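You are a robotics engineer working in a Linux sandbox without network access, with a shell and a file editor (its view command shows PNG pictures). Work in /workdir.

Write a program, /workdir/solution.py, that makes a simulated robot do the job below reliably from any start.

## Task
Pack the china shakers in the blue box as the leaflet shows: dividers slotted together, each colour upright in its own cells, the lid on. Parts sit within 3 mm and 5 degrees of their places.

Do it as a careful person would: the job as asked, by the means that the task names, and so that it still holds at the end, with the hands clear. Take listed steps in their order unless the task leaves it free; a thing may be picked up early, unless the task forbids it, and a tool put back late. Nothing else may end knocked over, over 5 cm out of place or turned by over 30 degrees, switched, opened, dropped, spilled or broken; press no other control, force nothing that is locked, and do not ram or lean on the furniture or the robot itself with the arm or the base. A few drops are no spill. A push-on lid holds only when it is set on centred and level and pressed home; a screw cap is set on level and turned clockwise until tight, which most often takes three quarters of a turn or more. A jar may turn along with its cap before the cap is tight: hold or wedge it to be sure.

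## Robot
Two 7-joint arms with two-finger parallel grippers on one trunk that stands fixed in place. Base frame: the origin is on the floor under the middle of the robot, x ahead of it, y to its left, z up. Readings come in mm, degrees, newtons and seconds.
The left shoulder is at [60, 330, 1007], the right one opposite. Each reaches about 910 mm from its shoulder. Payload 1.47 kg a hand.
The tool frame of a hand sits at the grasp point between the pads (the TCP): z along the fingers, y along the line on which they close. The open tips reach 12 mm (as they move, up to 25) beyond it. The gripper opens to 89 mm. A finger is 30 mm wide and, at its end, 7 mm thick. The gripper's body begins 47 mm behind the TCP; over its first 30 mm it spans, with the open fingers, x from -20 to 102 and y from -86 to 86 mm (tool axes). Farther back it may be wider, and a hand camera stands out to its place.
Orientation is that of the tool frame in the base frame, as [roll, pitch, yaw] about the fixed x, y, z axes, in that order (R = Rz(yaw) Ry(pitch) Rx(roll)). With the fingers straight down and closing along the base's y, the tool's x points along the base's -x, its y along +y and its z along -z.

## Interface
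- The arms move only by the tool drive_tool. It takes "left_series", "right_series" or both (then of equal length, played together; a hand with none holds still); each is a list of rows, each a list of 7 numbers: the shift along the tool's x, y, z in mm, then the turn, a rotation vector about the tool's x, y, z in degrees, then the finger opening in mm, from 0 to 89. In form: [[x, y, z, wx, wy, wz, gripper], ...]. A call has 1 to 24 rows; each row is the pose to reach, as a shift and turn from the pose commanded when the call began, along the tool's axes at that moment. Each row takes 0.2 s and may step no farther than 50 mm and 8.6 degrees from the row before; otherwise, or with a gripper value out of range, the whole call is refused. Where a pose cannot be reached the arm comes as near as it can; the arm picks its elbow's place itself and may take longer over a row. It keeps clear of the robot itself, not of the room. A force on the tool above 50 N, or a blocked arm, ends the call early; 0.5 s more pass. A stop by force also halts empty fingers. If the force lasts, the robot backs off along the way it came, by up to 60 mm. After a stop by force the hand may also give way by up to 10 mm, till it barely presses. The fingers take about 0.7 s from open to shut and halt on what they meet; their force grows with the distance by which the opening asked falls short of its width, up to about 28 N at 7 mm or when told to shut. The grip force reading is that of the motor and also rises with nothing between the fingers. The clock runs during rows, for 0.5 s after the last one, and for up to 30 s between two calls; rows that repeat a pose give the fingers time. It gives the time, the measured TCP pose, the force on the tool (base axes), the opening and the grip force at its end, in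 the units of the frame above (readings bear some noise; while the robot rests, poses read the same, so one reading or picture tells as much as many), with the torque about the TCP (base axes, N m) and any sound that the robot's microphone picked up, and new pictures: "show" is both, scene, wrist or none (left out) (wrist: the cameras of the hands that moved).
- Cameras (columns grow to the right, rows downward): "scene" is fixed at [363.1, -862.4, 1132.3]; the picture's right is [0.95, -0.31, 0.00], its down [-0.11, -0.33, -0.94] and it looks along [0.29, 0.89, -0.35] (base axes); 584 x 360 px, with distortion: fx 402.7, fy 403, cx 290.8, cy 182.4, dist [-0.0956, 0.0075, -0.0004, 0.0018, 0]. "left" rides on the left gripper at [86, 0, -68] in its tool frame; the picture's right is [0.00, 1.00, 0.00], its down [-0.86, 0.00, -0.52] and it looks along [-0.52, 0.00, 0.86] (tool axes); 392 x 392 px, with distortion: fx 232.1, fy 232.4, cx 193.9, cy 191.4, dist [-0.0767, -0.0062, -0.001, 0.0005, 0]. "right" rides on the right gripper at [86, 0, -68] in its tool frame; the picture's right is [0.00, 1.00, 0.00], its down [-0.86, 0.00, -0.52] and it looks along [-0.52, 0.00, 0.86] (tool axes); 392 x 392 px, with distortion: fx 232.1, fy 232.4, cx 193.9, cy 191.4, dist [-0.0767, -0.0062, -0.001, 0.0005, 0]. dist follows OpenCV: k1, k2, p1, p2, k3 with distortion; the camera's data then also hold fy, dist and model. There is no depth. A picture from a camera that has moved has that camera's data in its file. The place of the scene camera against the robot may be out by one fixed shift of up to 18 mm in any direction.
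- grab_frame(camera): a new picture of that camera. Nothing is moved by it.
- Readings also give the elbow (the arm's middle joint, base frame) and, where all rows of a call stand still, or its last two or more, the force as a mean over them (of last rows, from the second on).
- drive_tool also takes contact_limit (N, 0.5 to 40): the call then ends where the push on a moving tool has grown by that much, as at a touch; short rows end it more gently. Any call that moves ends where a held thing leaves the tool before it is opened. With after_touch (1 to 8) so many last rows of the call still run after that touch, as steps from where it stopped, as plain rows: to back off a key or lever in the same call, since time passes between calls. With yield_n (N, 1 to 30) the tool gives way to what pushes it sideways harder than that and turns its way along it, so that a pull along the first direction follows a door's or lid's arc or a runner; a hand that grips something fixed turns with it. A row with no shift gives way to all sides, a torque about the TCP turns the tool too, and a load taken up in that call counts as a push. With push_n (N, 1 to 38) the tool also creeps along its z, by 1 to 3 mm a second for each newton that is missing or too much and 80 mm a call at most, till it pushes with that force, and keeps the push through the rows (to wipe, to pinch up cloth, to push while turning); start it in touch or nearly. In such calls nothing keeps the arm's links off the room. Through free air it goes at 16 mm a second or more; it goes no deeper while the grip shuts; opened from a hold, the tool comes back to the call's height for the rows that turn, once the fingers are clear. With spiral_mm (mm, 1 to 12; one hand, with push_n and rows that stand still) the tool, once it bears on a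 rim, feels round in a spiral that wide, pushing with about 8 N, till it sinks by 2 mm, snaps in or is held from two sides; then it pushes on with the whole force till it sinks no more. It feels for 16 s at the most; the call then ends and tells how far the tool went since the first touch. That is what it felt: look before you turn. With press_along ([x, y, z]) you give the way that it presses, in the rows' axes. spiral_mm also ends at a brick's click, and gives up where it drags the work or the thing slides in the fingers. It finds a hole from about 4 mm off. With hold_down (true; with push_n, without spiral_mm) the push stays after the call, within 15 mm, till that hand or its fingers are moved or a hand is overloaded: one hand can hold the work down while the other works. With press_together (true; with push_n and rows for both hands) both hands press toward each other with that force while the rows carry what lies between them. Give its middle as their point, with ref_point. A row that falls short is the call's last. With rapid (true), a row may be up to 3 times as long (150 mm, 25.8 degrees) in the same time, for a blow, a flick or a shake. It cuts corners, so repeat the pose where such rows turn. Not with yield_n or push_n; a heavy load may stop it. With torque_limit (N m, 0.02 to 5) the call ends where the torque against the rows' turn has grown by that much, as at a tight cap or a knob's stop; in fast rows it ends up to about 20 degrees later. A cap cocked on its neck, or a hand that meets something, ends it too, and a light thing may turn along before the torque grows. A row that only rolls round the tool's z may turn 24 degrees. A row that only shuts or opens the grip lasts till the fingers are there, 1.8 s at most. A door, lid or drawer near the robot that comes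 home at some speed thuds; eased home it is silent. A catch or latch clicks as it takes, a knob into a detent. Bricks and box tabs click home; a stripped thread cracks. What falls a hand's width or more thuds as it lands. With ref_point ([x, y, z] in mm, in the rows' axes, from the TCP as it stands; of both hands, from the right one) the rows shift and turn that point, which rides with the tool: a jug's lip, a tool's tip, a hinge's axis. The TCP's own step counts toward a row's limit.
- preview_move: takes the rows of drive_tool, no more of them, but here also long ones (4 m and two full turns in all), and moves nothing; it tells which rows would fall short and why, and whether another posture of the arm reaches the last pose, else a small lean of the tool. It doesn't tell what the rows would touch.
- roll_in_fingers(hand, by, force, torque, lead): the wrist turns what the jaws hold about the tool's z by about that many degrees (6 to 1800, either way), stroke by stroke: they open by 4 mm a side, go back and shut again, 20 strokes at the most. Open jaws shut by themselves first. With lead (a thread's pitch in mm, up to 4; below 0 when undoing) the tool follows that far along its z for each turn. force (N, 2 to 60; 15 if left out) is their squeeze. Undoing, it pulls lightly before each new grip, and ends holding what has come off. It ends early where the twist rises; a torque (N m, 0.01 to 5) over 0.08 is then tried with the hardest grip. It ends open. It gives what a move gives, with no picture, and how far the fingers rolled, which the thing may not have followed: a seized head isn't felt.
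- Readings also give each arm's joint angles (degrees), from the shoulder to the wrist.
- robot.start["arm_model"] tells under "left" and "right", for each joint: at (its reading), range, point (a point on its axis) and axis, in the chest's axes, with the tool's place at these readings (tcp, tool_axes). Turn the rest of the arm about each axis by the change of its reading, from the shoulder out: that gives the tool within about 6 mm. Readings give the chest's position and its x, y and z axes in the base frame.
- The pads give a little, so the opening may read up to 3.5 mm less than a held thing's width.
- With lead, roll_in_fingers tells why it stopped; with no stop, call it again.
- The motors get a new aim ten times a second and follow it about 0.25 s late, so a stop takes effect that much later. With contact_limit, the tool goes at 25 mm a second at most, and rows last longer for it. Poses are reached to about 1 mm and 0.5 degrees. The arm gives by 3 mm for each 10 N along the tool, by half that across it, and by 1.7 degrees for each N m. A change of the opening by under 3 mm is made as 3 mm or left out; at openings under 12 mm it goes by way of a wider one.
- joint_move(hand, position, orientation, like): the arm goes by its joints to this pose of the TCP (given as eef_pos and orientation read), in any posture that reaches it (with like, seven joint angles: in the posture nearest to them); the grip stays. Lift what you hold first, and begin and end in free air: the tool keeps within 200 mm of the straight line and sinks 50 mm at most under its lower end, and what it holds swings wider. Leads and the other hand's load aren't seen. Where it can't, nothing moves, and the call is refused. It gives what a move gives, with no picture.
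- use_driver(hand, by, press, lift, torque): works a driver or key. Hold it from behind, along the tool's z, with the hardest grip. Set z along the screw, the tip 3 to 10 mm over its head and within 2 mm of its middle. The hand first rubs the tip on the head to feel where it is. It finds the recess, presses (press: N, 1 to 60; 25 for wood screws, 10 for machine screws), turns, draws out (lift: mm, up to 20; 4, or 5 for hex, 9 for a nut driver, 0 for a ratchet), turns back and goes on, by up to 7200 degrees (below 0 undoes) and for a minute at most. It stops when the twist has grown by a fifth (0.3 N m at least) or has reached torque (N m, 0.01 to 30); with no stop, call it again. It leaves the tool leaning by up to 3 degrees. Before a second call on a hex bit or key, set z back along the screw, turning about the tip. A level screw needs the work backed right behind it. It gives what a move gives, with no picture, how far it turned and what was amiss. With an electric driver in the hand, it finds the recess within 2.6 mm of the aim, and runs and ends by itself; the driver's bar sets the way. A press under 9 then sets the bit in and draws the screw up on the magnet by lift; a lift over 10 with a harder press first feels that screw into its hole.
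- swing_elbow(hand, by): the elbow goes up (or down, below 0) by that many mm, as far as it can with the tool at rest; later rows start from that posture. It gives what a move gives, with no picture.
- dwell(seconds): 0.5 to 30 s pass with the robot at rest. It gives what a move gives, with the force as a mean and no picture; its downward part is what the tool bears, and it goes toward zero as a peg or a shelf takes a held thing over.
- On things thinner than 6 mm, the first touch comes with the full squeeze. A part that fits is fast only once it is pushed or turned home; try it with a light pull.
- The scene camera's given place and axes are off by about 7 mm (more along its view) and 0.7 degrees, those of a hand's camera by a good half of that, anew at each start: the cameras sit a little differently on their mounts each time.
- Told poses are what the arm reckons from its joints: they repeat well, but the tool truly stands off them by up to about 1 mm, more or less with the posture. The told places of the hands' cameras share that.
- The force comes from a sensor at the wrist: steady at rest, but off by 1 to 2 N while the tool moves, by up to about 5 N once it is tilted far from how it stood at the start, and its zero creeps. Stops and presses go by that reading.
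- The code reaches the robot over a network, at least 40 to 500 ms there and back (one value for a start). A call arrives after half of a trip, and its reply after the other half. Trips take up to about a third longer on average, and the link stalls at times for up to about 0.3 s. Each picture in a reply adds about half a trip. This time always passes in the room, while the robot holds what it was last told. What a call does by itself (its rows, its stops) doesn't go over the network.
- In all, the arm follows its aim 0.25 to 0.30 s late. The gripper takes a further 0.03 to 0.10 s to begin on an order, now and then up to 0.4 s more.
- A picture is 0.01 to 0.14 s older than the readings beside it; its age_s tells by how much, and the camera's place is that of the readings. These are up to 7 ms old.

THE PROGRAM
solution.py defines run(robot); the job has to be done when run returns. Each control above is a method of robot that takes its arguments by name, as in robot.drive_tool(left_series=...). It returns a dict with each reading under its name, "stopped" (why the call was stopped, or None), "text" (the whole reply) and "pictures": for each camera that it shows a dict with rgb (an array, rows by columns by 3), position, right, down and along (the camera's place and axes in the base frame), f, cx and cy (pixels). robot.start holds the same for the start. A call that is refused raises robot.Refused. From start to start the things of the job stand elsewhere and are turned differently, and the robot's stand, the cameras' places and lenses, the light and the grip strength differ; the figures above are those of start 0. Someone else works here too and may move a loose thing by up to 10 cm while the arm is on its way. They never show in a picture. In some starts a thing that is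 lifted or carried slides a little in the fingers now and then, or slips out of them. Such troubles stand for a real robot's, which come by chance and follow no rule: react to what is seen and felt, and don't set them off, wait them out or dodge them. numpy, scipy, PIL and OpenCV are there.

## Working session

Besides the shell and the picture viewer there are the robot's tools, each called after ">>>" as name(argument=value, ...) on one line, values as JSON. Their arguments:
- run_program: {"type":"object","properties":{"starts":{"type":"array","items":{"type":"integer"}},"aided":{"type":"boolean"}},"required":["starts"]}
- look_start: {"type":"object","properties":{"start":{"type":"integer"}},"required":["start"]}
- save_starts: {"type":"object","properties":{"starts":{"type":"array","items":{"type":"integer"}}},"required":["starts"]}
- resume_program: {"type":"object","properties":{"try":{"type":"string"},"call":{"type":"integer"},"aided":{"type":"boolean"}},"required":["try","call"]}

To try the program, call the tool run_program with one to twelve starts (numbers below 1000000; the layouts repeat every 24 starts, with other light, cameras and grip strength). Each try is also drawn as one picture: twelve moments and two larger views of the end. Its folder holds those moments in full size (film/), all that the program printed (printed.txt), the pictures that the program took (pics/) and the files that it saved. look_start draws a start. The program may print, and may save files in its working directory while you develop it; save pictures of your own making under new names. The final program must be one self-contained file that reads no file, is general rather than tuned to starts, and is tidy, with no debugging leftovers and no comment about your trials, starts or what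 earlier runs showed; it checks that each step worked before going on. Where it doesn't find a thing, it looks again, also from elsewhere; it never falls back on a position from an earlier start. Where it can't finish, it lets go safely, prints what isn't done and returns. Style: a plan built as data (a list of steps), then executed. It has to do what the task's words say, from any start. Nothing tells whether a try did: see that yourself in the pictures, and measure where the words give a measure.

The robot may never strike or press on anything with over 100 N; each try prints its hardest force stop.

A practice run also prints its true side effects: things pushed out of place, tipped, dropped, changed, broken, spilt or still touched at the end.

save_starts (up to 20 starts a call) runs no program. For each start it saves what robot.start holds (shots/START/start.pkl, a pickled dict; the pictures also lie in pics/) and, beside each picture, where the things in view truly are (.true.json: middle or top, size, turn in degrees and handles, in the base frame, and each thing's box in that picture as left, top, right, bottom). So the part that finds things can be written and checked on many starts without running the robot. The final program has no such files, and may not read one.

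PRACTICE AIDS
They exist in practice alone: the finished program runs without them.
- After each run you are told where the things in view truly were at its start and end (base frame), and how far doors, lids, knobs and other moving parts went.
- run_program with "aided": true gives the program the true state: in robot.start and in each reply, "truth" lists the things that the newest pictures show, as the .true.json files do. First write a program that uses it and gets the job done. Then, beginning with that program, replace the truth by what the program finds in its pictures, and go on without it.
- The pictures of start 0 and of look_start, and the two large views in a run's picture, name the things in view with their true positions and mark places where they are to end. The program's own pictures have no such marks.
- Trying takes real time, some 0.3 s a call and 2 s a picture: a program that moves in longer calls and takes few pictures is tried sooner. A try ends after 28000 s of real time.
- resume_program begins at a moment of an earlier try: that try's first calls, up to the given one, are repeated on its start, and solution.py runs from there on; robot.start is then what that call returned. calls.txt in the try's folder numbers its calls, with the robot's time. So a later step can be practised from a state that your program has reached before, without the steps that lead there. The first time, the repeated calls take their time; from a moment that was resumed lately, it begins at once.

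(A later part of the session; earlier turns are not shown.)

>>> run_program(starts=[50,52,53], aided=true)

```text
start 50: the program ran to its end; ended at 189 s after 95 calls; force stops 1, the hardest at 64 N; side effects: none; picture: runs/015_start50/film.png
truly, at the start (base frame, mm): blue shaker box middle [465.0, 467.0, 763.0], turned 159.0 degrees; long divider middle [752.0, 307.0, 768.0], turned -44.0 degrees; long divider middle [775.0, 330.0, 768.0], turned -44.0 degrees; short divider middle [181.0, 605.0, 768.0], turned -48.0 degrees; short divider middle [204.0, 625.0, 768.0], turned -48.0 degrees; short divider middle [226.0, 645.0, 768.0], turned -48.0 degrees; red china shaker middle [739.0, 151.0, 779.0], turned -44.0 degrees; red china shaker middle [512.0, 251.0, 779.0], turned -51.0 degrees; yellow china shaker middle [748.0, 261.0, 779.0], turned -131.0 degrees; yellow china shaker middle [825.0, 399.0, 771.0], turned -33.0 degrees; blue china shaker middle [647.0, 151.0, 779.0], turned -44.0 degrees; blue china shaker middle [596.0, 365.0, 775.0], turned 51.0 degrees; green china shaker middle [597.0, 289.0, 779.0], turned -44.0 degrees; green china shaker middle [801.0, 181.0, 779.0], turned 48.0 degrees; white china shaker middle [599.0, 197.0, 779.0], turned -44.0 degrees; white china shaker middle [691.0, 197.0, 779.0], turned -44.0 degrees
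truly, at the end (base frame, mm): blue shaker box middle [466.0, 467.0, 763.0], turned 160.0 degrees; long divider middle [752.0, 307.0, 768.0], turned -44.0 degrees; long divider middle [775.0, 330.0, 768.0], turned -44.0 degrees; short divider middle [181.0, 605.0, 768.0], turned -48.0 degrees; short divider middle [204.0, 625.0, 768.0], turned -48.0 degrees; short divider middle [226.0, 645.0, 768.0], turned -48.0 degrees; red china shaker middle [739.0, 151.0, 779.0], turned -44.0 degrees; red china shaker middle [512.0, 251.0, 779.0], turned -51.0 degrees; yellow china shaker middle [748.0, 261.0, 779.0], turned -131.0 degrees; yellow china shaker middle [825.0, 399.0, 771.0], turned -33.0 degrees; blue china shaker middle [647.0, 151.0, 779.0], turned -44.0 degrees; blue china shaker middle [596.0, 365.0, 775.0], turned 51.0 degrees; green china shaker middle [597.0, 289.0, 779.0], turned -44.0 degrees; green china shaker middle [801.0, 181.0, 779.0], turned 48.0 degrees; white china shaker middle [599.0, 197.0, 779.0], turned -44.0 degrees; white china shaker middle [691.0, 197.0, 779.0], turned -44.0 degrees

start 52: the program ran to its end; ended at 204 s after 100 calls; force stops 1, the hardest at 50 N; side effects: none; picture: runs/015_start52/film.png
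truly, at the start (base frame, mm): blue shaker box middle [637.0, 84.0, 763.0], turned -165.0 degrees; long divider middle [747.0, -195.0, 768.0], turned -84.0 degrees; long divider middle [780.0, -192.0, 768.0], turned -84.0 degrees; short divider middle [567.0, 389.0, 768.0], turned -91.0 degrees; short divider middle [597.0, 389.0, 768.0], turned -91.0 degrees; short divider middle [627.0, 388.0, 768.0], turned -91.0 degrees; red china shaker middle [846.0, -308.0, 771.0], turned -109.0 degrees; red china shaker middle [553.0, -114.0, 779.0], turned -84.0 degrees; yellow china shaker middle [694.0, -233.0, 779.0], turned -84.0 degrees; yellow china shaker middle [861.0, -231.0, 771.0], turned 39.0 degrees; blue china shaker middle [566.0, -246.0, 779.0], turned -84.0 degrees; blue china shaker middle [689.0, -70.0, 779.0], turned -110.0 degrees; green china shaker middle [617.0, -108.0, 779.0], turned -84.0 degrees; green china shaker middle [700.0, -299.0, 779.0], turned -84.0 degrees; white china shaker middle [560.0, -180.0, 779.0], turned -84.0 degrees; white china shaker middle [630.0, -240.0, 779.0], turned -84.0 degrees
truly, at the end (base frame, mm): blue shaker box middle [639.0, 86.0, 763.0], turned -165.0 degrees; long divider middle [747.0, -195.0, 768.0], turned -84.0 degrees; long divider middle [780.0, -192.0, 768.0], turned -84.0 degrees; short divider middle [567.0, 389.0, 768.0], turned -91.0 degrees; short divider middle [597.0, 389.0, 768.0], turned -91.0 degrees; short divider middle [627.0, 388.0, 768.0], turned -91.0 degrees; red china shaker middle [846.0, -308.0, 771.0], turned -109.0 degrees; red china shaker middle [553.0, -114.0, 779.0], turned -84.0 degrees; yellow china shaker middle [694.0, -233.0, 779.0], turned -84.0 degrees; yellow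 china shaker middle [861.0, -231.0, 771.0], turned 39.0 degrees; blue china shaker middle [566.0, -246.0, 779.0], turned -84.0 degrees; blue china shaker middle [689.0, -70.0, 779.0], turned -110.0 degrees; green china shaker middle [617.0, -108.0, 779.0], turned -84.0 degrees; green china shaker middle [700.0, -299.0, 779.0], turned -84.0 degrees; white china shaker middle [560.0, -180.0, 779.0], turned -84.0 degrees; white china shaker middle [630.0, -240.0, 779.0], turned -84.0 degrees

start 53: the program ran to its end; ended at 143 s after 62 calls; force stops 0; side effects: none; picture: runs/015_start53/film.png
truly, at the start (base frame, mm): blue shaker box middle [656.0, 80.0, 763.0], turned -30.0 degrees; long divider middle [757.0, -227.0, 768.0], turned -91.0 degrees; long divider middle [790.0, -228.0, 768.0], turned -91.0 degrees; short divider middle [560.0, 376.0, 768.0], turned -88.0 degrees; short divider middle [590.0, 376.0, 768.0], turned -88.0 degrees; short divider middle [620.0, 377.0, 768.0], turned -88.0 degrees; red china shaker middle [634.0, -323.0, 779.0], turned -91.0 degrees; red china shaker middle [575.0, -123.0, 779.0], turned -91.0 degrees; yellow china shaker middle [840.0, -272.0, 771.0], turned 83.0 degrees; yellow china shaker middle [637.0, -191.0, 779.0], turned -91.0 degrees; blue china shaker middle [571.0, -255.0, 779.0], turned -91.0 degrees; blue china shaker middle [703.0, -127.0, 779.0], turned -91.0 degrees; green china shaker middle [639.0, -125.0, 779.0], turned -91.0 degrees; green china shaker middle [716.0, -250.0, 779.0], turned 69.0 degrees; white china shaker middle [573.0, -189.0, 779.0], turned -91.0 degrees; white china shaker middle [718.0, -183.0, 779.0], turned -4.0 degrees
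truly, at the end (base frame, mm): blue shaker box middle [656.0, 80.0, 763.0], turned -30.0 degrees; long divider middle [757.0, -227.0, 768.0], turned -91.0 degrees; long divider middle [790.0, -228.0, 768.0], turned -91.0 degrees; short divider middle [560.0, 376.0, 768.0], turned -88.0 degrees; short divider middle [590.0, 376.0, 768.0], turned -88.0 degrees; short divider middle [620.0, 377.0, 768.0], turned -88.0 degrees; red china shaker middle [634.0, -323.0, 779.0], turned -91.0 degrees; red china shaker middle [575.0, -123.0, 779.0], turned -91.0 degrees; yellow china shaker middle [840.0, -272.0, 771.0], turned 83.0 degrees; yellow china shaker middle [637.0, -191.0, 779.0], turned -91.0 degrees; blue china shaker middle [571.0, -255.0, 779.0], turned -91.0 degrees; blue china shaker middle [703.0, -127.0, 779.0], turned -91.0 degrees; green china shaker middle [639.0, -125.0, 779.0], turned -91.0 degrees; green china shaker middle [716.0, -250.0, 779.0], turned 69.0 degrees; white china shaker middle [573.0, -189.0, 779.0], turned -91.0 degrees; white china shaker middle [718.0, -183.0, 779.0], turned -4.0 degrees
, line 1185, in travel
    hand.move(*goals or [goal])
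    ~~~~~~~~~^^^^^^^^^^^^^^^^^^
  File "solution.py", line 576, in move
    raise Trouble(f'the {self.side} hand did not arrive ({stopped or f"{distance:.0f} mm, {angle:.0f} degrees off"})')
<run_path>.Trouble: the left hand did not arrive (stopped in row 4 (left hand): the held thing left the tool; the commanded pose is now the measured one)
```

```bash
cd /workdir && for s in 50 52; do echo == $s; cut -c1-170 runs/015_start$s/dbg.txt | grep -v elbow | tail -n +2 | grep -vE "^(left|right)_|^t:|^chest" | head -48; done; echo == 53; cut -c1-170 runs/015_start53/dbg.txt | head -16
```

```text
== 50
stock 22 19 {} 86.3
#0 see lid [306.6 716.8 781.2] 0 0.94 813 
clasp left lid [306.6 716.8 781.2] 0 lean [0. -0.] spin -16 cost 10.3 125.2
#1 see lid [306.3 716.7 781.7] 0 0.89 229 
#2 see lid [306.3 716.7 781.7] 0 0.82 223 
#3 see lid [306.2 716.8 781.5] 0 0.67 163 
shut 14.0 12 [-0.6 -0.5 -0.] [-0.1 -0. -0.1] F [0.5 0. 0.]
#4 grip lid [0.1 -0. 0.4] [0.1 0. 0.] 0.72 
#5 grip lid [0.1 -0. 0.4] [0.1 -0.1 0.] 0.76 
#6 measure_box [-0.6 -0.1 -0. 0.] 0.95 138 true[0. 0.1 0.1] t0 y-0.5
#7 grip lid [0.1 -0. 0.4] [0.1 -0.1 0.] 0.68 
#8 measure_box [-0.3 -1.1 0.1 0.3] 0.43 142 true[0.3 1.2 0.] t0 y-0.9
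lid 24 24.7 [0.1 0.4] [0.1 0.4 -0.2] [-0.03, 0.01, 0.02] None
lid 22 22.3 [0.3 0.6] [0.1 0.4 -0.4] [-0.04, 0.01, 0.01] None
lid 20 19.6 [0.6 -0.6] [0. 0. -0.1] [0.02, -0.01, 0.01] None
lid 18 18.1 [-0.6 -0.4] [0.1 -0.1 -0.2] [0.05, 0.02, 0.02] None
lid 16 15.5 [-0.8 0.6] [0. 0. 0.] [0.03, -0.01, 0.01] None
lid 14 14.4 [0.3 -0.5] [0.1 -0.2 0.2] [0.05, 0.0, 0.02] None
lid 12 12.0 [0.4 0.9] [0.3 -0.1 -0.2] [0.04, 0.03, 0.02] None
lid 10 10.2 [0.4 -0.5] [-0.1 0. -0.1] [0.02, -0.03, 0.03] None
lid 8 7.9 [-0.6 -0.4] [0. 0. -0.5] [0.03, -0.02, 0.03] None
lid 6 6.1 [0.6 0.3] [0. -0.1 0.] [0.03, -0.01, 0.01] None
lid 4 4.1 [0.1 0.2] [-0.1 -0.4 -0.1] [0.09, -0.01, 0.02] None
lid 2 1.8 [0.2 0.2] [0.2 -0.1 -0.3] [0.04, 0.02, 0.02] None
lid 0 0.9 [0.3 0.4] [0. 0. 0.7] [-0.04, 0.13, 0.02] None
lid -2 0.7 [0.6 0.2] [-1.7 -0.8 5.6] [0.47, -0.11, 0.02] None
lid -4 0.5 [0.7 0.5] [-2.4 -0.6 10.6] [-0.12, 0.21, 0.02] None
lid -6 0.5 [0.8 0.6] [-4.9 -2.1 14.2] [0.33, 0.11, 0.17] None
lid -8 0.4 [0.8 0.6] [-4.5 -2.6 18.1] [-0.11, 0.29, 0.03] None
lid -10 0.3 [0.7 0.7] [-6.7 -3.1 21.9] [0.27, 0.2, 0.21] None
lid -12 0.2 [0.8 0.8] [-8.6 -3.9 26.] [0.28, 0.25, 0.2] None
#9 grip lid [0.1 -0. 0.1] [0.3 -0.2 -0.1] 0.57 
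ease row 4 (left hand): F passed its limit at [0.3 0.3 40.2] 0.2 F [-0.1 0.1 0.2] gap 14.0
after press 0.2 [0. 0.3 1.4] t: 170.7 left_eef_pos: [464.8, 468.2, 837.6] left_orientation: [179.8, -0.1, 69.8] left_ft_force: [-0.1, 0.1, 0.2] left_wrist_torque: [0.0, -
#10 grip lid [0.1 -0. 0.1] [0.2 -0.2 -0.] 0.59 
ease row 1 (left hand): F changed by as much [0.3 0. -8.] 0.2 F [-0.3 -0.8 0.6] gap 14.0
after pull 0.3 [-0.2 -0.6 1.8]
ease row 1 (left hand): F changed by as much [0.2 0.2 10.] 0.1 F [-0.7 -0.3 1.1] gap 14.0
#11 see lid [466.4 467.7 799.5] 0 0.86 845 
PLACED [1.1 1.2 0.5] [0. -0.1 0.3]
cpu 55
== 52
stock 22 21 {} 84.7
#0 see lid [764.3 432.8 781.5] 0 0.91 841 
clasp left lid [764.3 432.8 781.5] 0 lean [0. -0.] spin -86 cost 16.5 141.7
#1 see lid [763.6 432.6 781.6] 0 0.86 229 
#2 see lid [763.5 432.6 781.7] 0 0.85 218 
#3 see lid [763.6 432.6 781.6] 0 0.8 158 
shut 14.1 12 [0.3 -0.7 -0.] [0.2 -0.1 -0.1] F [0.1 -0.1 0.6]
#4 grip lid [-0.3 -0.1 0.5] [0.2 -0. -0.] 0.88 
#5 grip lid [-0.2 -0. 0.5] [0.1 -0. -0.] 0.92 
#6 measure_box [-1.1 0. 0. 0.1] 0.97 136 true[-0.9 -0.7 -0.] t0 y-0.2
ease None [-0.3 -1.3 0.5] 0.2 F [-0.2 0.3 -1.2] gap 14.1
#7 grip lid [-0.3 -0. 0.5] [0.1 -0. -0.] 0.9 
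#8 measure_box [-2.2 3.9 -1.3 0.] 0.58 144 true[1.3 -4.7 1.3] t0 y-0.2
miss [-0.4 5.7 2.] [0.2 -0.1 -0.2] 
#9 grip lid [-0.2 -0. 0.4] [0.1 -0. -0.] 0.88 
#10 measure_box [-0.8 -1.3 1.1 -0.2] 0.55 143 true[2.1 -3.3 0.2] t0 y-0.0
miss [-1.7 -1.2 -1.1] [-0.2 0.2 0.5] 
#11 grip lid [-0.2 -0. 0.4] [0.1 -0. -0.] 0.9 
#12 measure_box [0.6 1.9 -1.4 0.1] 0.58 143 true[1.6 -5.2 1.6] t0 y-0.1
miss [2. 1.4 1.6] [0.2 -0.1 -0.1] 
#13 grip lid [-0.2 -0. 0.4] [0.1 -0.1 -0.] 0.9 
#14 measure_box [-0.1 -0.1 0.1 0.1] 0.48 142 true[1.6 -5.1 1.5] t0 y-0.2
lid 24 23.9 [-0.2 0.1] [0.1 0.3 0.] [-0.07, -0.02, 0.01] None
lid 22 22.1 [-0.1 0.3] [0.2 1.5 2.9] [-0.27, 0.19, -0.09] None
lid 20 20.9 [0.1 0.5] [0.6 0.7 2.9] [-0.3, 0.1, 0.05] None
lid 18 20.2 [0.1 -0.1] [-1.1 2.3 6.3] [-0.35, -0.1, -0.09] None
lid 16 18.3 [1.2 -0.3] [-2.9 3.2 10.] [-0.64, 0.07, -0.17] None
lid 14 16.5 [0.8 0.6] [-0.2 3.1 10.8] [-0.67, -0.09, -0.06] None
lid 12 13.8 [0.7 -0.7] [1.4 1.9 12.3] [-0.3, 0.12, 0.09] None
lid 10 13.6 [0.6 -0.6] [-1.3 2.1 18.] [0.11, 0.04, -0.04] None
lid 8 13.0 [1.7 -0.7] [0.3 0.1 -0.1] [-0.06, -0.01, 0.0] stopped in row 3 (left hand): the force on the tool passed its limit at 50 N (the readings are from after the sto
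#15 grip lid [-0.7 -0. 1.7] [-0.2 1.9 -0.] 0.86 
ease  [2.5 -2.3 28.5] 0.5 F [-11.9 5.1 33.3] gap 14.1
after press 1.2 [-11.6 5. 34.3] t: 185.7 left_eef_pos: [639.1, 85.7, 836.4] left_orientation: [-179.3, 0.0, -75.2] left_ft_force: [-11.9, 5.1, 33.3] left_wrist_torque: [0
#16 grip lid [-0.8 0.1 0.1] [-0.7 0.2 -0.1] 0.83 
ease row 5 (left hand): F changed by as much [0. 0.3 -7.6] 0.3 F [0.3 0.3 1.7] gap 14.1
after pull 2.0 [0.6 0.2 2.7]
ease row 1 (left hand): F changed by as much [-0.3 -0.1 10.1] 0.1 F [-0.4 0. 0.2] gap 14.1
#17 see lid [641. 86.7 799.5] 0 0.74 848 
PLACED [-4.8 3.9 2.] [0.1 0.1 -0.3]
cpu 50
== 53
elbow -119 -63 [37. -34. -38. 127. -20. 82. 20.] [16. -28. -23. 128. -11. 79. 10.] [0. 58. 14.9] [0.5 0.1]
calib [9.7 9. 9.3 8.3 9.8 8.8] [0.3 -0. -0.7 0.8 3. -0.8 0.2 -0. 0.1] [-0.3 0. -0.3 -3.5 1.3 1.4 -0.3 0.3 -0.1]
stock 22 20 {} 89.5
#0 see lid [764.1 346.9 780.9] 0 0.91 825 
clasp left lid [764.1 346.9 780.9] 0 lean [0. 0.1] spin 87 cost 16.1 128.3
#1 see lid [764.4 346.7 781.] 0 0.82 229 
#2 see lid [764.3 346.8 781.3] 0 0.84 223 
#3 see lid [764.4 346.9 781.4] 0 0.66 164 
shut 14.1 12 [0.2 -0.3 0.5] [0.2 0.4 0.] F [-0.4 0. 0.2]
#4 grip lid [0.1 -0. -0.3] [0.1 0.1 0.] 0.88 
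Traceback (most recent call last): File "solution.py", line 2093, in run _run(_Robot(robot)) ~~~~^^^^^^^^^^^^^^^ File "solution.py", line 2118, in _run bench.travel(hand,
cpu 42
```

```bash
cd /workdir && wc -l dev/*.py && cat build.sh && cat dev/p9x_job.py
```

```text
    35 dev/lidtest.py
   229 dev/p1_geometry.py
   124 dev/p2_view.py
   246 dev/p3_hand.py
    83 dev/p4_table.py
   200 dev/p5_fit.py
    77 dev/p6_shapes.py
   136 dev/p7_find.py
   292 dev/p8_bench.py
   265 dev/p9_moves.py
   398 dev/p9x_job.py
    56 dev/z_debug.py
  2141 total
cd /workdir && cat $(ls dev/p[0-9]*.py | LC_ALL=C sort) dev/z_debug.py > solution.py && python3 -m py_compile solution.py && wc -l solution.py


# --------------------------------------------------------------------------
# Handling the parts
# --------------------------------------------------------------------------

def ease(hand, goal, step, force):
    """Go gently to a pose; tells whether something was touched on the way."""
    stopped = hand.drive(hand.route([goal], step), contact_limit=force)
    if stopped or apart(hand.pose, goal)[0] > 1.3: LOG('ease', stopped and stopped[11:].replace('the force on the tool', 'F')[:40], (hand.pose[:3, 3] - goal[:3, 3]), round(apart(hand.pose, goal)[1], 1), 'F', hand.force, 'gap', hand.gap)
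    return bool(stopped)


def holds(hand):
    return hand.gap > 1.5


def expect(bench, part, views, least=0.35):
    """Check that the pictures show the part where it is thought to be."""
    share, count = support(part, views, bench.standing)
    LOG('see', part.name, part.middle, round(part.tilt), round(share, 2), count, TRUTH(part), view=views[-1] if views else None)
    if share < least or count < 10:
        raise Trouble(f'the {part.name} is not where it should be')


def inspect(bench, hand, part):
    """Measure a part closely from several sides, and the box too if the part is in it."""
    views = bench.look_at(hand, part.middle, (-90, 0, 90), 180 + part.shape.radius)
    if views and part.name != 'lid' and bench.in_box(part):
        bench.measure_box(views)
    locate(part, LOOSE, views, bench.standing, (6, 4, 2))
    bench.refine(part, views)
    expect(bench, part, views, 0.45)


def glance(bench, hand, shaker):
    """Measure an upright shaker by one picture."""
    views = [hand.look()]
    if bench.in_box(shaker):
        bench.measure_box(views)
    locate(shaker, AT_REST, views, bench.standing)
    expect(bench, shaker, views)
    return views


def check_grip(hand, knocked=False):
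    """Take a picture, and find from it how the load has slid or swung between the fingers."""
    view, part = hand.look(), hand.load
    if not holds(hand):
        raise Trouble(f'the {part.name} has slipped from the fingers')
    play, first = HANDLING[part.name].play, hand.pose @ hand.first_grip
    across, pinch_point = hand.pose[:3, 1], apply(hand.pose, PINCH * UP)
    along = unit(np.cross(across, first[:3, 2]))
    axes = np.array([along, across, np.cross(along, across)]).T
    options = []
    for slide, swing in itertools.product(range(0, 16, 3), np.arange(-3, 4) * (5 if part.name in SHAKERS else 2.5)):
        guess = part.at(about(pinch_point, turn(*swing * across)) @ first @ shift(z=-slide))
        freedom = doubt((play, 0.4, 1.5), (play / 2, play, play / 2), axes, pinch_point - guess.middle)
        fit({guess: freedom}, [view], (), (6, 3, 2))
        distance, angle = norm(guess.middle - part.middle), abs(turn_of(guess.pose @ inv(part.pose)) @ across)
        options.append((support(guess, [view])[0] - 0.006 * distance - (0.005 if knocked else 0.02) * angle, guess.pose))
    merit, pose = max(options, key=lambda option: option[0])
    if merit > 0.35:
        part.pose, hand.grip = pose, inv(hand.pose) @ pose
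    change = hand.grip @ inv(hand.first_grip)
    LOG('grip', part.name, apply(change, PINCH * UP) - PINCH * UP, turn_of(change), round(merit, 2), TRUTH(part), view=view)
    return view


def clasp(bench, move):
    """Come down on a part, watching it, and shut the fingers; gives the part's pose between them."""
    hand, part, grasp = move.hand, move.part, move.grasp
    views = []

    def tool(height):
        return hand.eased(raised(part.pose @ turn(z=move.turn) @ grasp.pose, height), HANDLING[part.name].pivot)

    def watch():
        if part.name in SHAKERS and part.tilt < 7 and not views:
            return views.extend(glance(bench, hand, part))
        views.append(hand.look())
        if part is bench.box:
            bench.measure_box(views[-1:])
        else:
            fit({part: MEASURED}, views, bench.standing, (3, 2))
        expect(bench, part, views[-1:])

    LOG('clasp', hand.side, part.name, part.middle, round(part.tilt), 'lean', lean_of(tool(0)), 'spin', round(hand.spin(tool(0))), 'cost', round(move.cost, 1), hand.reply['t'])
    bench.use(hand)
    hand.order = grasp.opening
    bench.travel(hand, tool(60))
    for height, step in ((30, 6), (0, 4)):
        watch()
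        if ease(hand, tool(height), step, 5):
            bench.mishaps.append(tool(0))
            raise Trouble(f'something is in the way over the {part.name}')
    watch()
    if apart(hand.pose, tool(0))[0] > 1.5:
        ease(hand, tool(0), 2, 5)
    error = inv(hand.pose) @ part.pose @ turn(z=move.turn) @ grasp.pose
    hand.open_to(0)
    LOG('shut', hand.gap, round(grasp.width, 1), error[:3, 3], turn_of(error), 'F', hand.force)
    if not holds(hand) or abs(hand.gap - grasp.width) > 5:
        hand.open_to(grasp.opening)
        bench.mishaps.append(tool(0))
        raise Trouble(f'the fingers did not shut on the {part.name} as they should')
    return shift(error[0, 3], 0, error[2, 3]) @ turn(y=turn_of(error)[1]) @ inv(grasp.pose)


def take(bench, move):
    """Lift a part; tells whether it came along.  If it slips at once, it is left where it was."""
    hand, part = move.hand, move.part
    hand.grip = hand.first_grip = clasp(bench, move)
    start, width = hand.pose, hand.gap
    hand.load, hand.origin, part.packed = part, start @ hand.grip, None
    stopped = hand.drive(hand.route([hand.eased(drawn_up(start, 14))], 3.5))
    if not stopped and holds(hand):
        check_grip(hand)
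        if hand.gap > width - 2.5 and apart(hand.grip, hand.first_grip)[0] < 8:
            hand.move(bench.aloft(hand, hand.pose), step=16)
            return True
    LOG('SLIP', stopped, hand.gap)
    if holds(hand):
        ease(hand, start, 1.5, 3)
    let_go(hand, move.grasp.opening)
    part.pose = hand.origin
    return False


def let_go(hand, gap=None):
    """Open the fingers and draw them up clear of the part."""
    if hand.load:
        hand.load.pose = hand.pose @ hand.grip
    hand.open_to(gap or release_gap(hand.gap))
    hand.load = None
    hand.move(hand.eased(raised(hand.pose, 20)), hand.eased(raised(hand.pose, 50)), step=10)


def set_down(bench, hand, goal):
    """Set the load down by touch, in about this pose; tells whether it found a footing there."""
    def tool(height):
        return hand.eased(drawn_up(goal @ inv(hand.grip), height))

    bench.travel(hand, tool(40))
    check_grip(hand)
    touched = ease(hand, tool(18), 5, 4) or ease(hand, tool(-14), 1.5, 3)
    if not holds(hand):
        raise Trouble(f'the {hand.load.name} has slipped from the fingers')
    if not touched or (hand.pose @ hand.grip)[2, 3] > goal[2, 3] + 9:
        return False
    let_go(hand)
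    return True


def relay(bench, part, keep_out=()):
    """Move a shaker to where it is easier to take, upright if that can be done in one go; tells whether there is a way."""
    if part.tilt > 7:
        inspect(bench, bench.nearest_hand(part.middle), part)
    move = relay_move(bench, part, keep_out)
    LOG('relay', part.name, move.hand and (move.goal[:3, 3], round(angle_between(move.goal[:3, 2], UP))))
    if move.hand and take(bench, move):
        if not set_down(bench, move.hand, move.goal):
            bench.mishaps.append(move.goal @ move.grasp.pose)
            raise Trouble(f'the {part.name} shaker found no footing')
        if part.tilt < 25:
            part.pose = shift(*part.pose[:2, 3], TABLE + BOARD * (bench.board_depth(part.middle) > 0))
            glance(bench, move.hand, part)
    return bool(move.hand)


def slide_box(bench, way):
    """Lead the box over the table by its collar."""
    move = sliding_move(bench, way)
    if not move.hand:
        raise Trouble('the box cannot be taken by its collar')
    hand = move.hand
    clasp(bench, move)
    tool = inv(bench.box.pose) @ hand.pose
    start = hand.pose
    stopped = hand.drive(hand.way(start, way[0] @ tool, 3) + [pose @ tool for pose in way[1:] + way[-1:]], contact_limit=15)
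    LOG('slid', stopped, hand.force, xyyaw(way[0]), xyyaw(way[-1]))
    bench.place_box(shift(z=start[2, 3] - hand.pose[2, 3]) @ hand.pose @ inv(tool))
    let_go(hand)
    bench.find_box(hand)


def prepare(bench, steps):
    """Stand up the shakers that might fall or are in the way, and slide the box to where the arms work well."""
    stuck = []
    for _ in range(4 * len(SHAKERS)):
        way, in_way = box_way(bench, steps, stuck)
        LOG('box_way', xyyaw(bench.box.pose), way and xyyaw(way[-1]), [thing.name for thing in in_way])
        shakers = [part for part in bench.loose(*SHAKERS) if (part in in_way or bench.unsteady(part)) and part not in stuck]
        if not shakers:
            return slide_box(bench, way) if way else None
        part = min(shakers, key=lambda part: (part.tilt > 7, part.tilt > 50, bench.table.top.depth(part.middle)))
        if not relay(bench, part, [bench.box.at(pose) for pose in way[::6] + way[-1:]]):
            stuck.append(part)


def line_up(bench, hand, seat, height):
    """Bring the load over its seat, till a picture shows it there; tells whether nothing came in between."""
    for _ in range(4):
        goal = raised(bench.box.pose @ seat, height) @ inv(hand.grip)
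        touched = ease(hand, hand.eased(goal), 5, 4)
        if not bench.measure_box([check_grip(hand, touched)]) or touched:
            return False
        miss = inv(raised(bench.box.pose @ seat, height)) @ hand.load.pose
        LOG('miss', miss[:3, 3], turn_of(miss), PLACE(hand.load))
        if norm(miss[:2, 3]) < 0.7 and norm(turn_of(miss)) < 1:
            break
    return True


def lower(bench, hand, seat):
    """Let the load down into its seat, and press it home; tells whether it got there."""
    handling = HANDLING[hand.load.name]
    start = hand.pose
    height = (inv(bench.box.pose @ seat) @ start @ hand.grip)[2, 3]

    def down_to(level, step, force):
        ease(hand, raised(start, level - height), step, force)
        return height + hand.pose[2, 3] - start[2, 3]

    if down_to(handling.depth - 10, 1.2, 4) > handling.depth - 6:
        return False
    left = down_to(6, 3, 6)
    if left < 8:
        left = down_to(-10, 1.2, 3)
    LOG('touched', round(left, 2))
    if handling.press and left < 14:
        left = down_to(-4 - handling.press, 1.5, handling.press)
        LOG('pressed', round(left, 2), hand.force, hand.reply[hand.side + '_wrist_torque'])
    return left < 6


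def misfit(bench, part, place):
    """How far a part is from a place in the box: 1 is as far as it may be."""
    seat = part.at(bench.box.pose @ place)
    turned = min(apart(seat.pose @ turn(z=angle), part.pose)[1] for angle in HALVES)
    return max(norm(part.middle - seat.middle) / HANDLING[part.name].tolerance, (part.tilt if part.name in SHAKERS else turned) / 3)


def insert(bench, hand, place):
    """Bring the load to its place in the box and leave it there."""
    part, knocked = hand.load, False
    depth = HANDLING[part.name].depth
    for offset in ((0, 0), (0, 0), (1.5, 0), (-1.5, 0), (0, 1.5), (0, -1.5), (3, 0), (-3, 0)):
        _, seat = best_seat(bench, hand, part, Grasp(inv(hand.grip), hand.gap, 0, 0), place)
        if seat is None:
            raise Trouble(f'the {part.name} cannot be brought to its place as it is held')
        seat = seat @ shift(*offset)
        hover = bench.aloft(hand, bench.box.pose @ seat @ inv(hand.grip))
        LOG('insert', part.name, offset, 'lean', lean_of(hover), 'spin', round(hand.spin(hover)), 'slack', round(hand.slack(hover)))
        bench.travel(hand, hover)
        if not bench.measure_box([check_grip(hand, knocked)]):
            bench.find_box(hand)
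        elif line_up(bench, hand, seat, depth + 7) and lower(bench, hand, seat):
            let_go(hand)
            part.pose = bench.box.pose @ seat
            (glance if part.name in SHAKERS else inspect)(bench, hand, part)
            miss = inv(bench.box.pose @ seat) @ part.pose
            LOG('PLACED', part.name, miss[:3, 3], turn_of(miss), round(misfit(bench, part, place), 1), PLACE(part), hand.reply['t'])
            return
        else:
            knocked = True
    raise Trouble(f'the {part.name} does not go into its place')


def fetch(bench, steps):
    """Get the part for the first of the steps into a hand, and give that hand."""
    name, place = steps[0]
    for _ in range(6):
        parts = [part for part in bench.loose(name) if bench.in_box(part)] or bench.loose(name)
        if not parts:
            raise Trouble(f'no {name} is to be seen')
        move = packing_move(bench, parts, place)
        if name in SHAKERS and (not move.hand or move.part.tilt > 7):
            if any(relay(bench, part) for part in sorted(parts, key=lambda part: part.tilt)):
                continue
            move = packing_move(bench, parts, place)
            if not move.hand:
                raise Trouble(f'no {name} shaker can be got at')
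        if not move.hand:
            prepare(bench, steps)
            continue
        if name not in SHAKERS:
            inspect(bench, move.hand, move.part)
            move = packing_move(bench, [move.part], place)
        if move.hand and take(bench, move):
            return move.hand
    raise Trouble(f'no {name} can be brought to its place')


def put_back(bench, hand):
    """Free a hand: a shaker is stood at a free spot, anything else goes back to where it was taken."""
    part = hand.load
    goals = [hand.origin @ shift(y=aside) for aside in (0, 0.8, -0.8, 1.8, -1.8)]
    if part.name in SHAKERS:
        poses, costs = spot_poses(bench, part, *free_spots(bench, part, [], 35), (0, -9, 9, 95, -95))
        _, goal = best_set_down(bench, hand, part, Grasp(inv(hand.grip), hand.gap, 0, 0), poses, costs)
        goals = goals[:1] if goal is None else [goal, goals[0]]
    if not any(set_down(bench, hand, goal) for goal in goals):
        let_go(hand)


def recover(bench):
    """Get clear of whatever went wrong, with empty hands."""
    hand = bench.active
    if hand:
        hand.open_to(hand.order)
        if hand.load and not holds(hand):
            bench.things.remove(hand.load)
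            hand.load = None
        hand.drive(hand.route([bench.aloft(hand, hand.pose)], 12))
        if hand.load:
            put_back(bench, hand)


def check_shakers(bench):
    """Look into the box from all sides; tells whether each shaker still stands in its place."""
    hand = bench.nearest_hand(bench.box.middle)
    views = bench.look_at(hand, bench.box.middle, (-90, 0, 90), 250)
    if not (views and bench.measure_box(views)):
        raise Trouble('the box is no longer where it was')
    for part in bench.all(*SHAKERS):
        step, part.packed = part.packed, None
        locate(part, AT_REST, views, bench.standing)
        expect(bench, part, views)
        LOG('check', part.name, round(misfit(bench, part, step.place), 2), PLACE(part))
        if misfit(bench, part, step.place) < 1.2:
            part.packed = step
    return not bench.loose(*SHAKERS)


# --------------------------------------------------------------------------
# The job
# --------------------------------------------------------------------------

Step = namedtuple('Step', 'part place')

ROWS = (('red', 'red', 'yellow', 'yellow'), ('blue', 'blue', 'green', 'green'), ('white', 'white', 'black', 'black'))
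PLAN = [*(Step('long divider', shift(0, y * PITCH, FLOOR)) for y in (0.5, -0.5)),
        *(Step('short divider', shift(x * PITCH, 0, FLOOR) @ turn(z=90)) for x in (-1, 0, 1)),
        *(Step(colour, shift((column - 1.5) * PITCH, (1 - row) * PITCH, FLOOR))
          for row, colours in enumerate(ROWS) for column, colour in enumerate(colours)),
        Step('lid', shift(z=LEDGE))]
MAX_TROUBLES, MAX_ROUNDS = 4, 45


def steps_left(bench):
    """Tick off the steps whose part is in its place, and give the others."""
    for step in PLAN:
        if not any(thing.packed is step for thing in bench.things):
            for part in bench.loose(step.part):
                if part in bench.standing and misfit(bench, part, step.place) < 1:
                    part.packed = step
    return [step for step in PLAN if not any(thing.packed is step for thing in bench.things)]


def do_next_step(bench, steps):
    if len(steps) == len(PLAN):
        prepare(bench, steps)
    if steps[0].part == 'lid' and not any(map(bench.in_box, bench.all('lid'))) and not check_shakers(bench):
        return
    insert(bench, fetch(bench, steps), steps[0].place)


def run(robot):
    bench = Bench(robot)
    for hand in sorted(bench.hands, key=lambda hand: abs(hand.pose[1, 3])):
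        hand.order = 0.0
        hand.repose(hand.rest)
        hand.open_to(0)
    steps, begun, troubles, sure = PLAN, [], 0, False
    for _ in range(MAX_ROUNDS):
        try:
            if not sure:
                recover(bench)
                bench.take_stock(begun)
                sure = True
            steps = steps_left(bench)
            if not steps:
                break
            begun = steps[:1]
            do_next_step(bench, steps)
        except (Trouble, robot.Refused) as trouble:
            LOG('TROUBLE', trouble)
            print(trouble)
            troubles, sure = troubles + 1, False
            if troubles > MAX_TROUBLES:
                break
    try:
        recover(bench)
        bench.use(None)
    except (Trouble, robot.Refused) as trouble:
        print(trouble)
    print('Not done: ' + ', '.join(step.part for step in steps) if steps else 'The box is packed and closed.')
```

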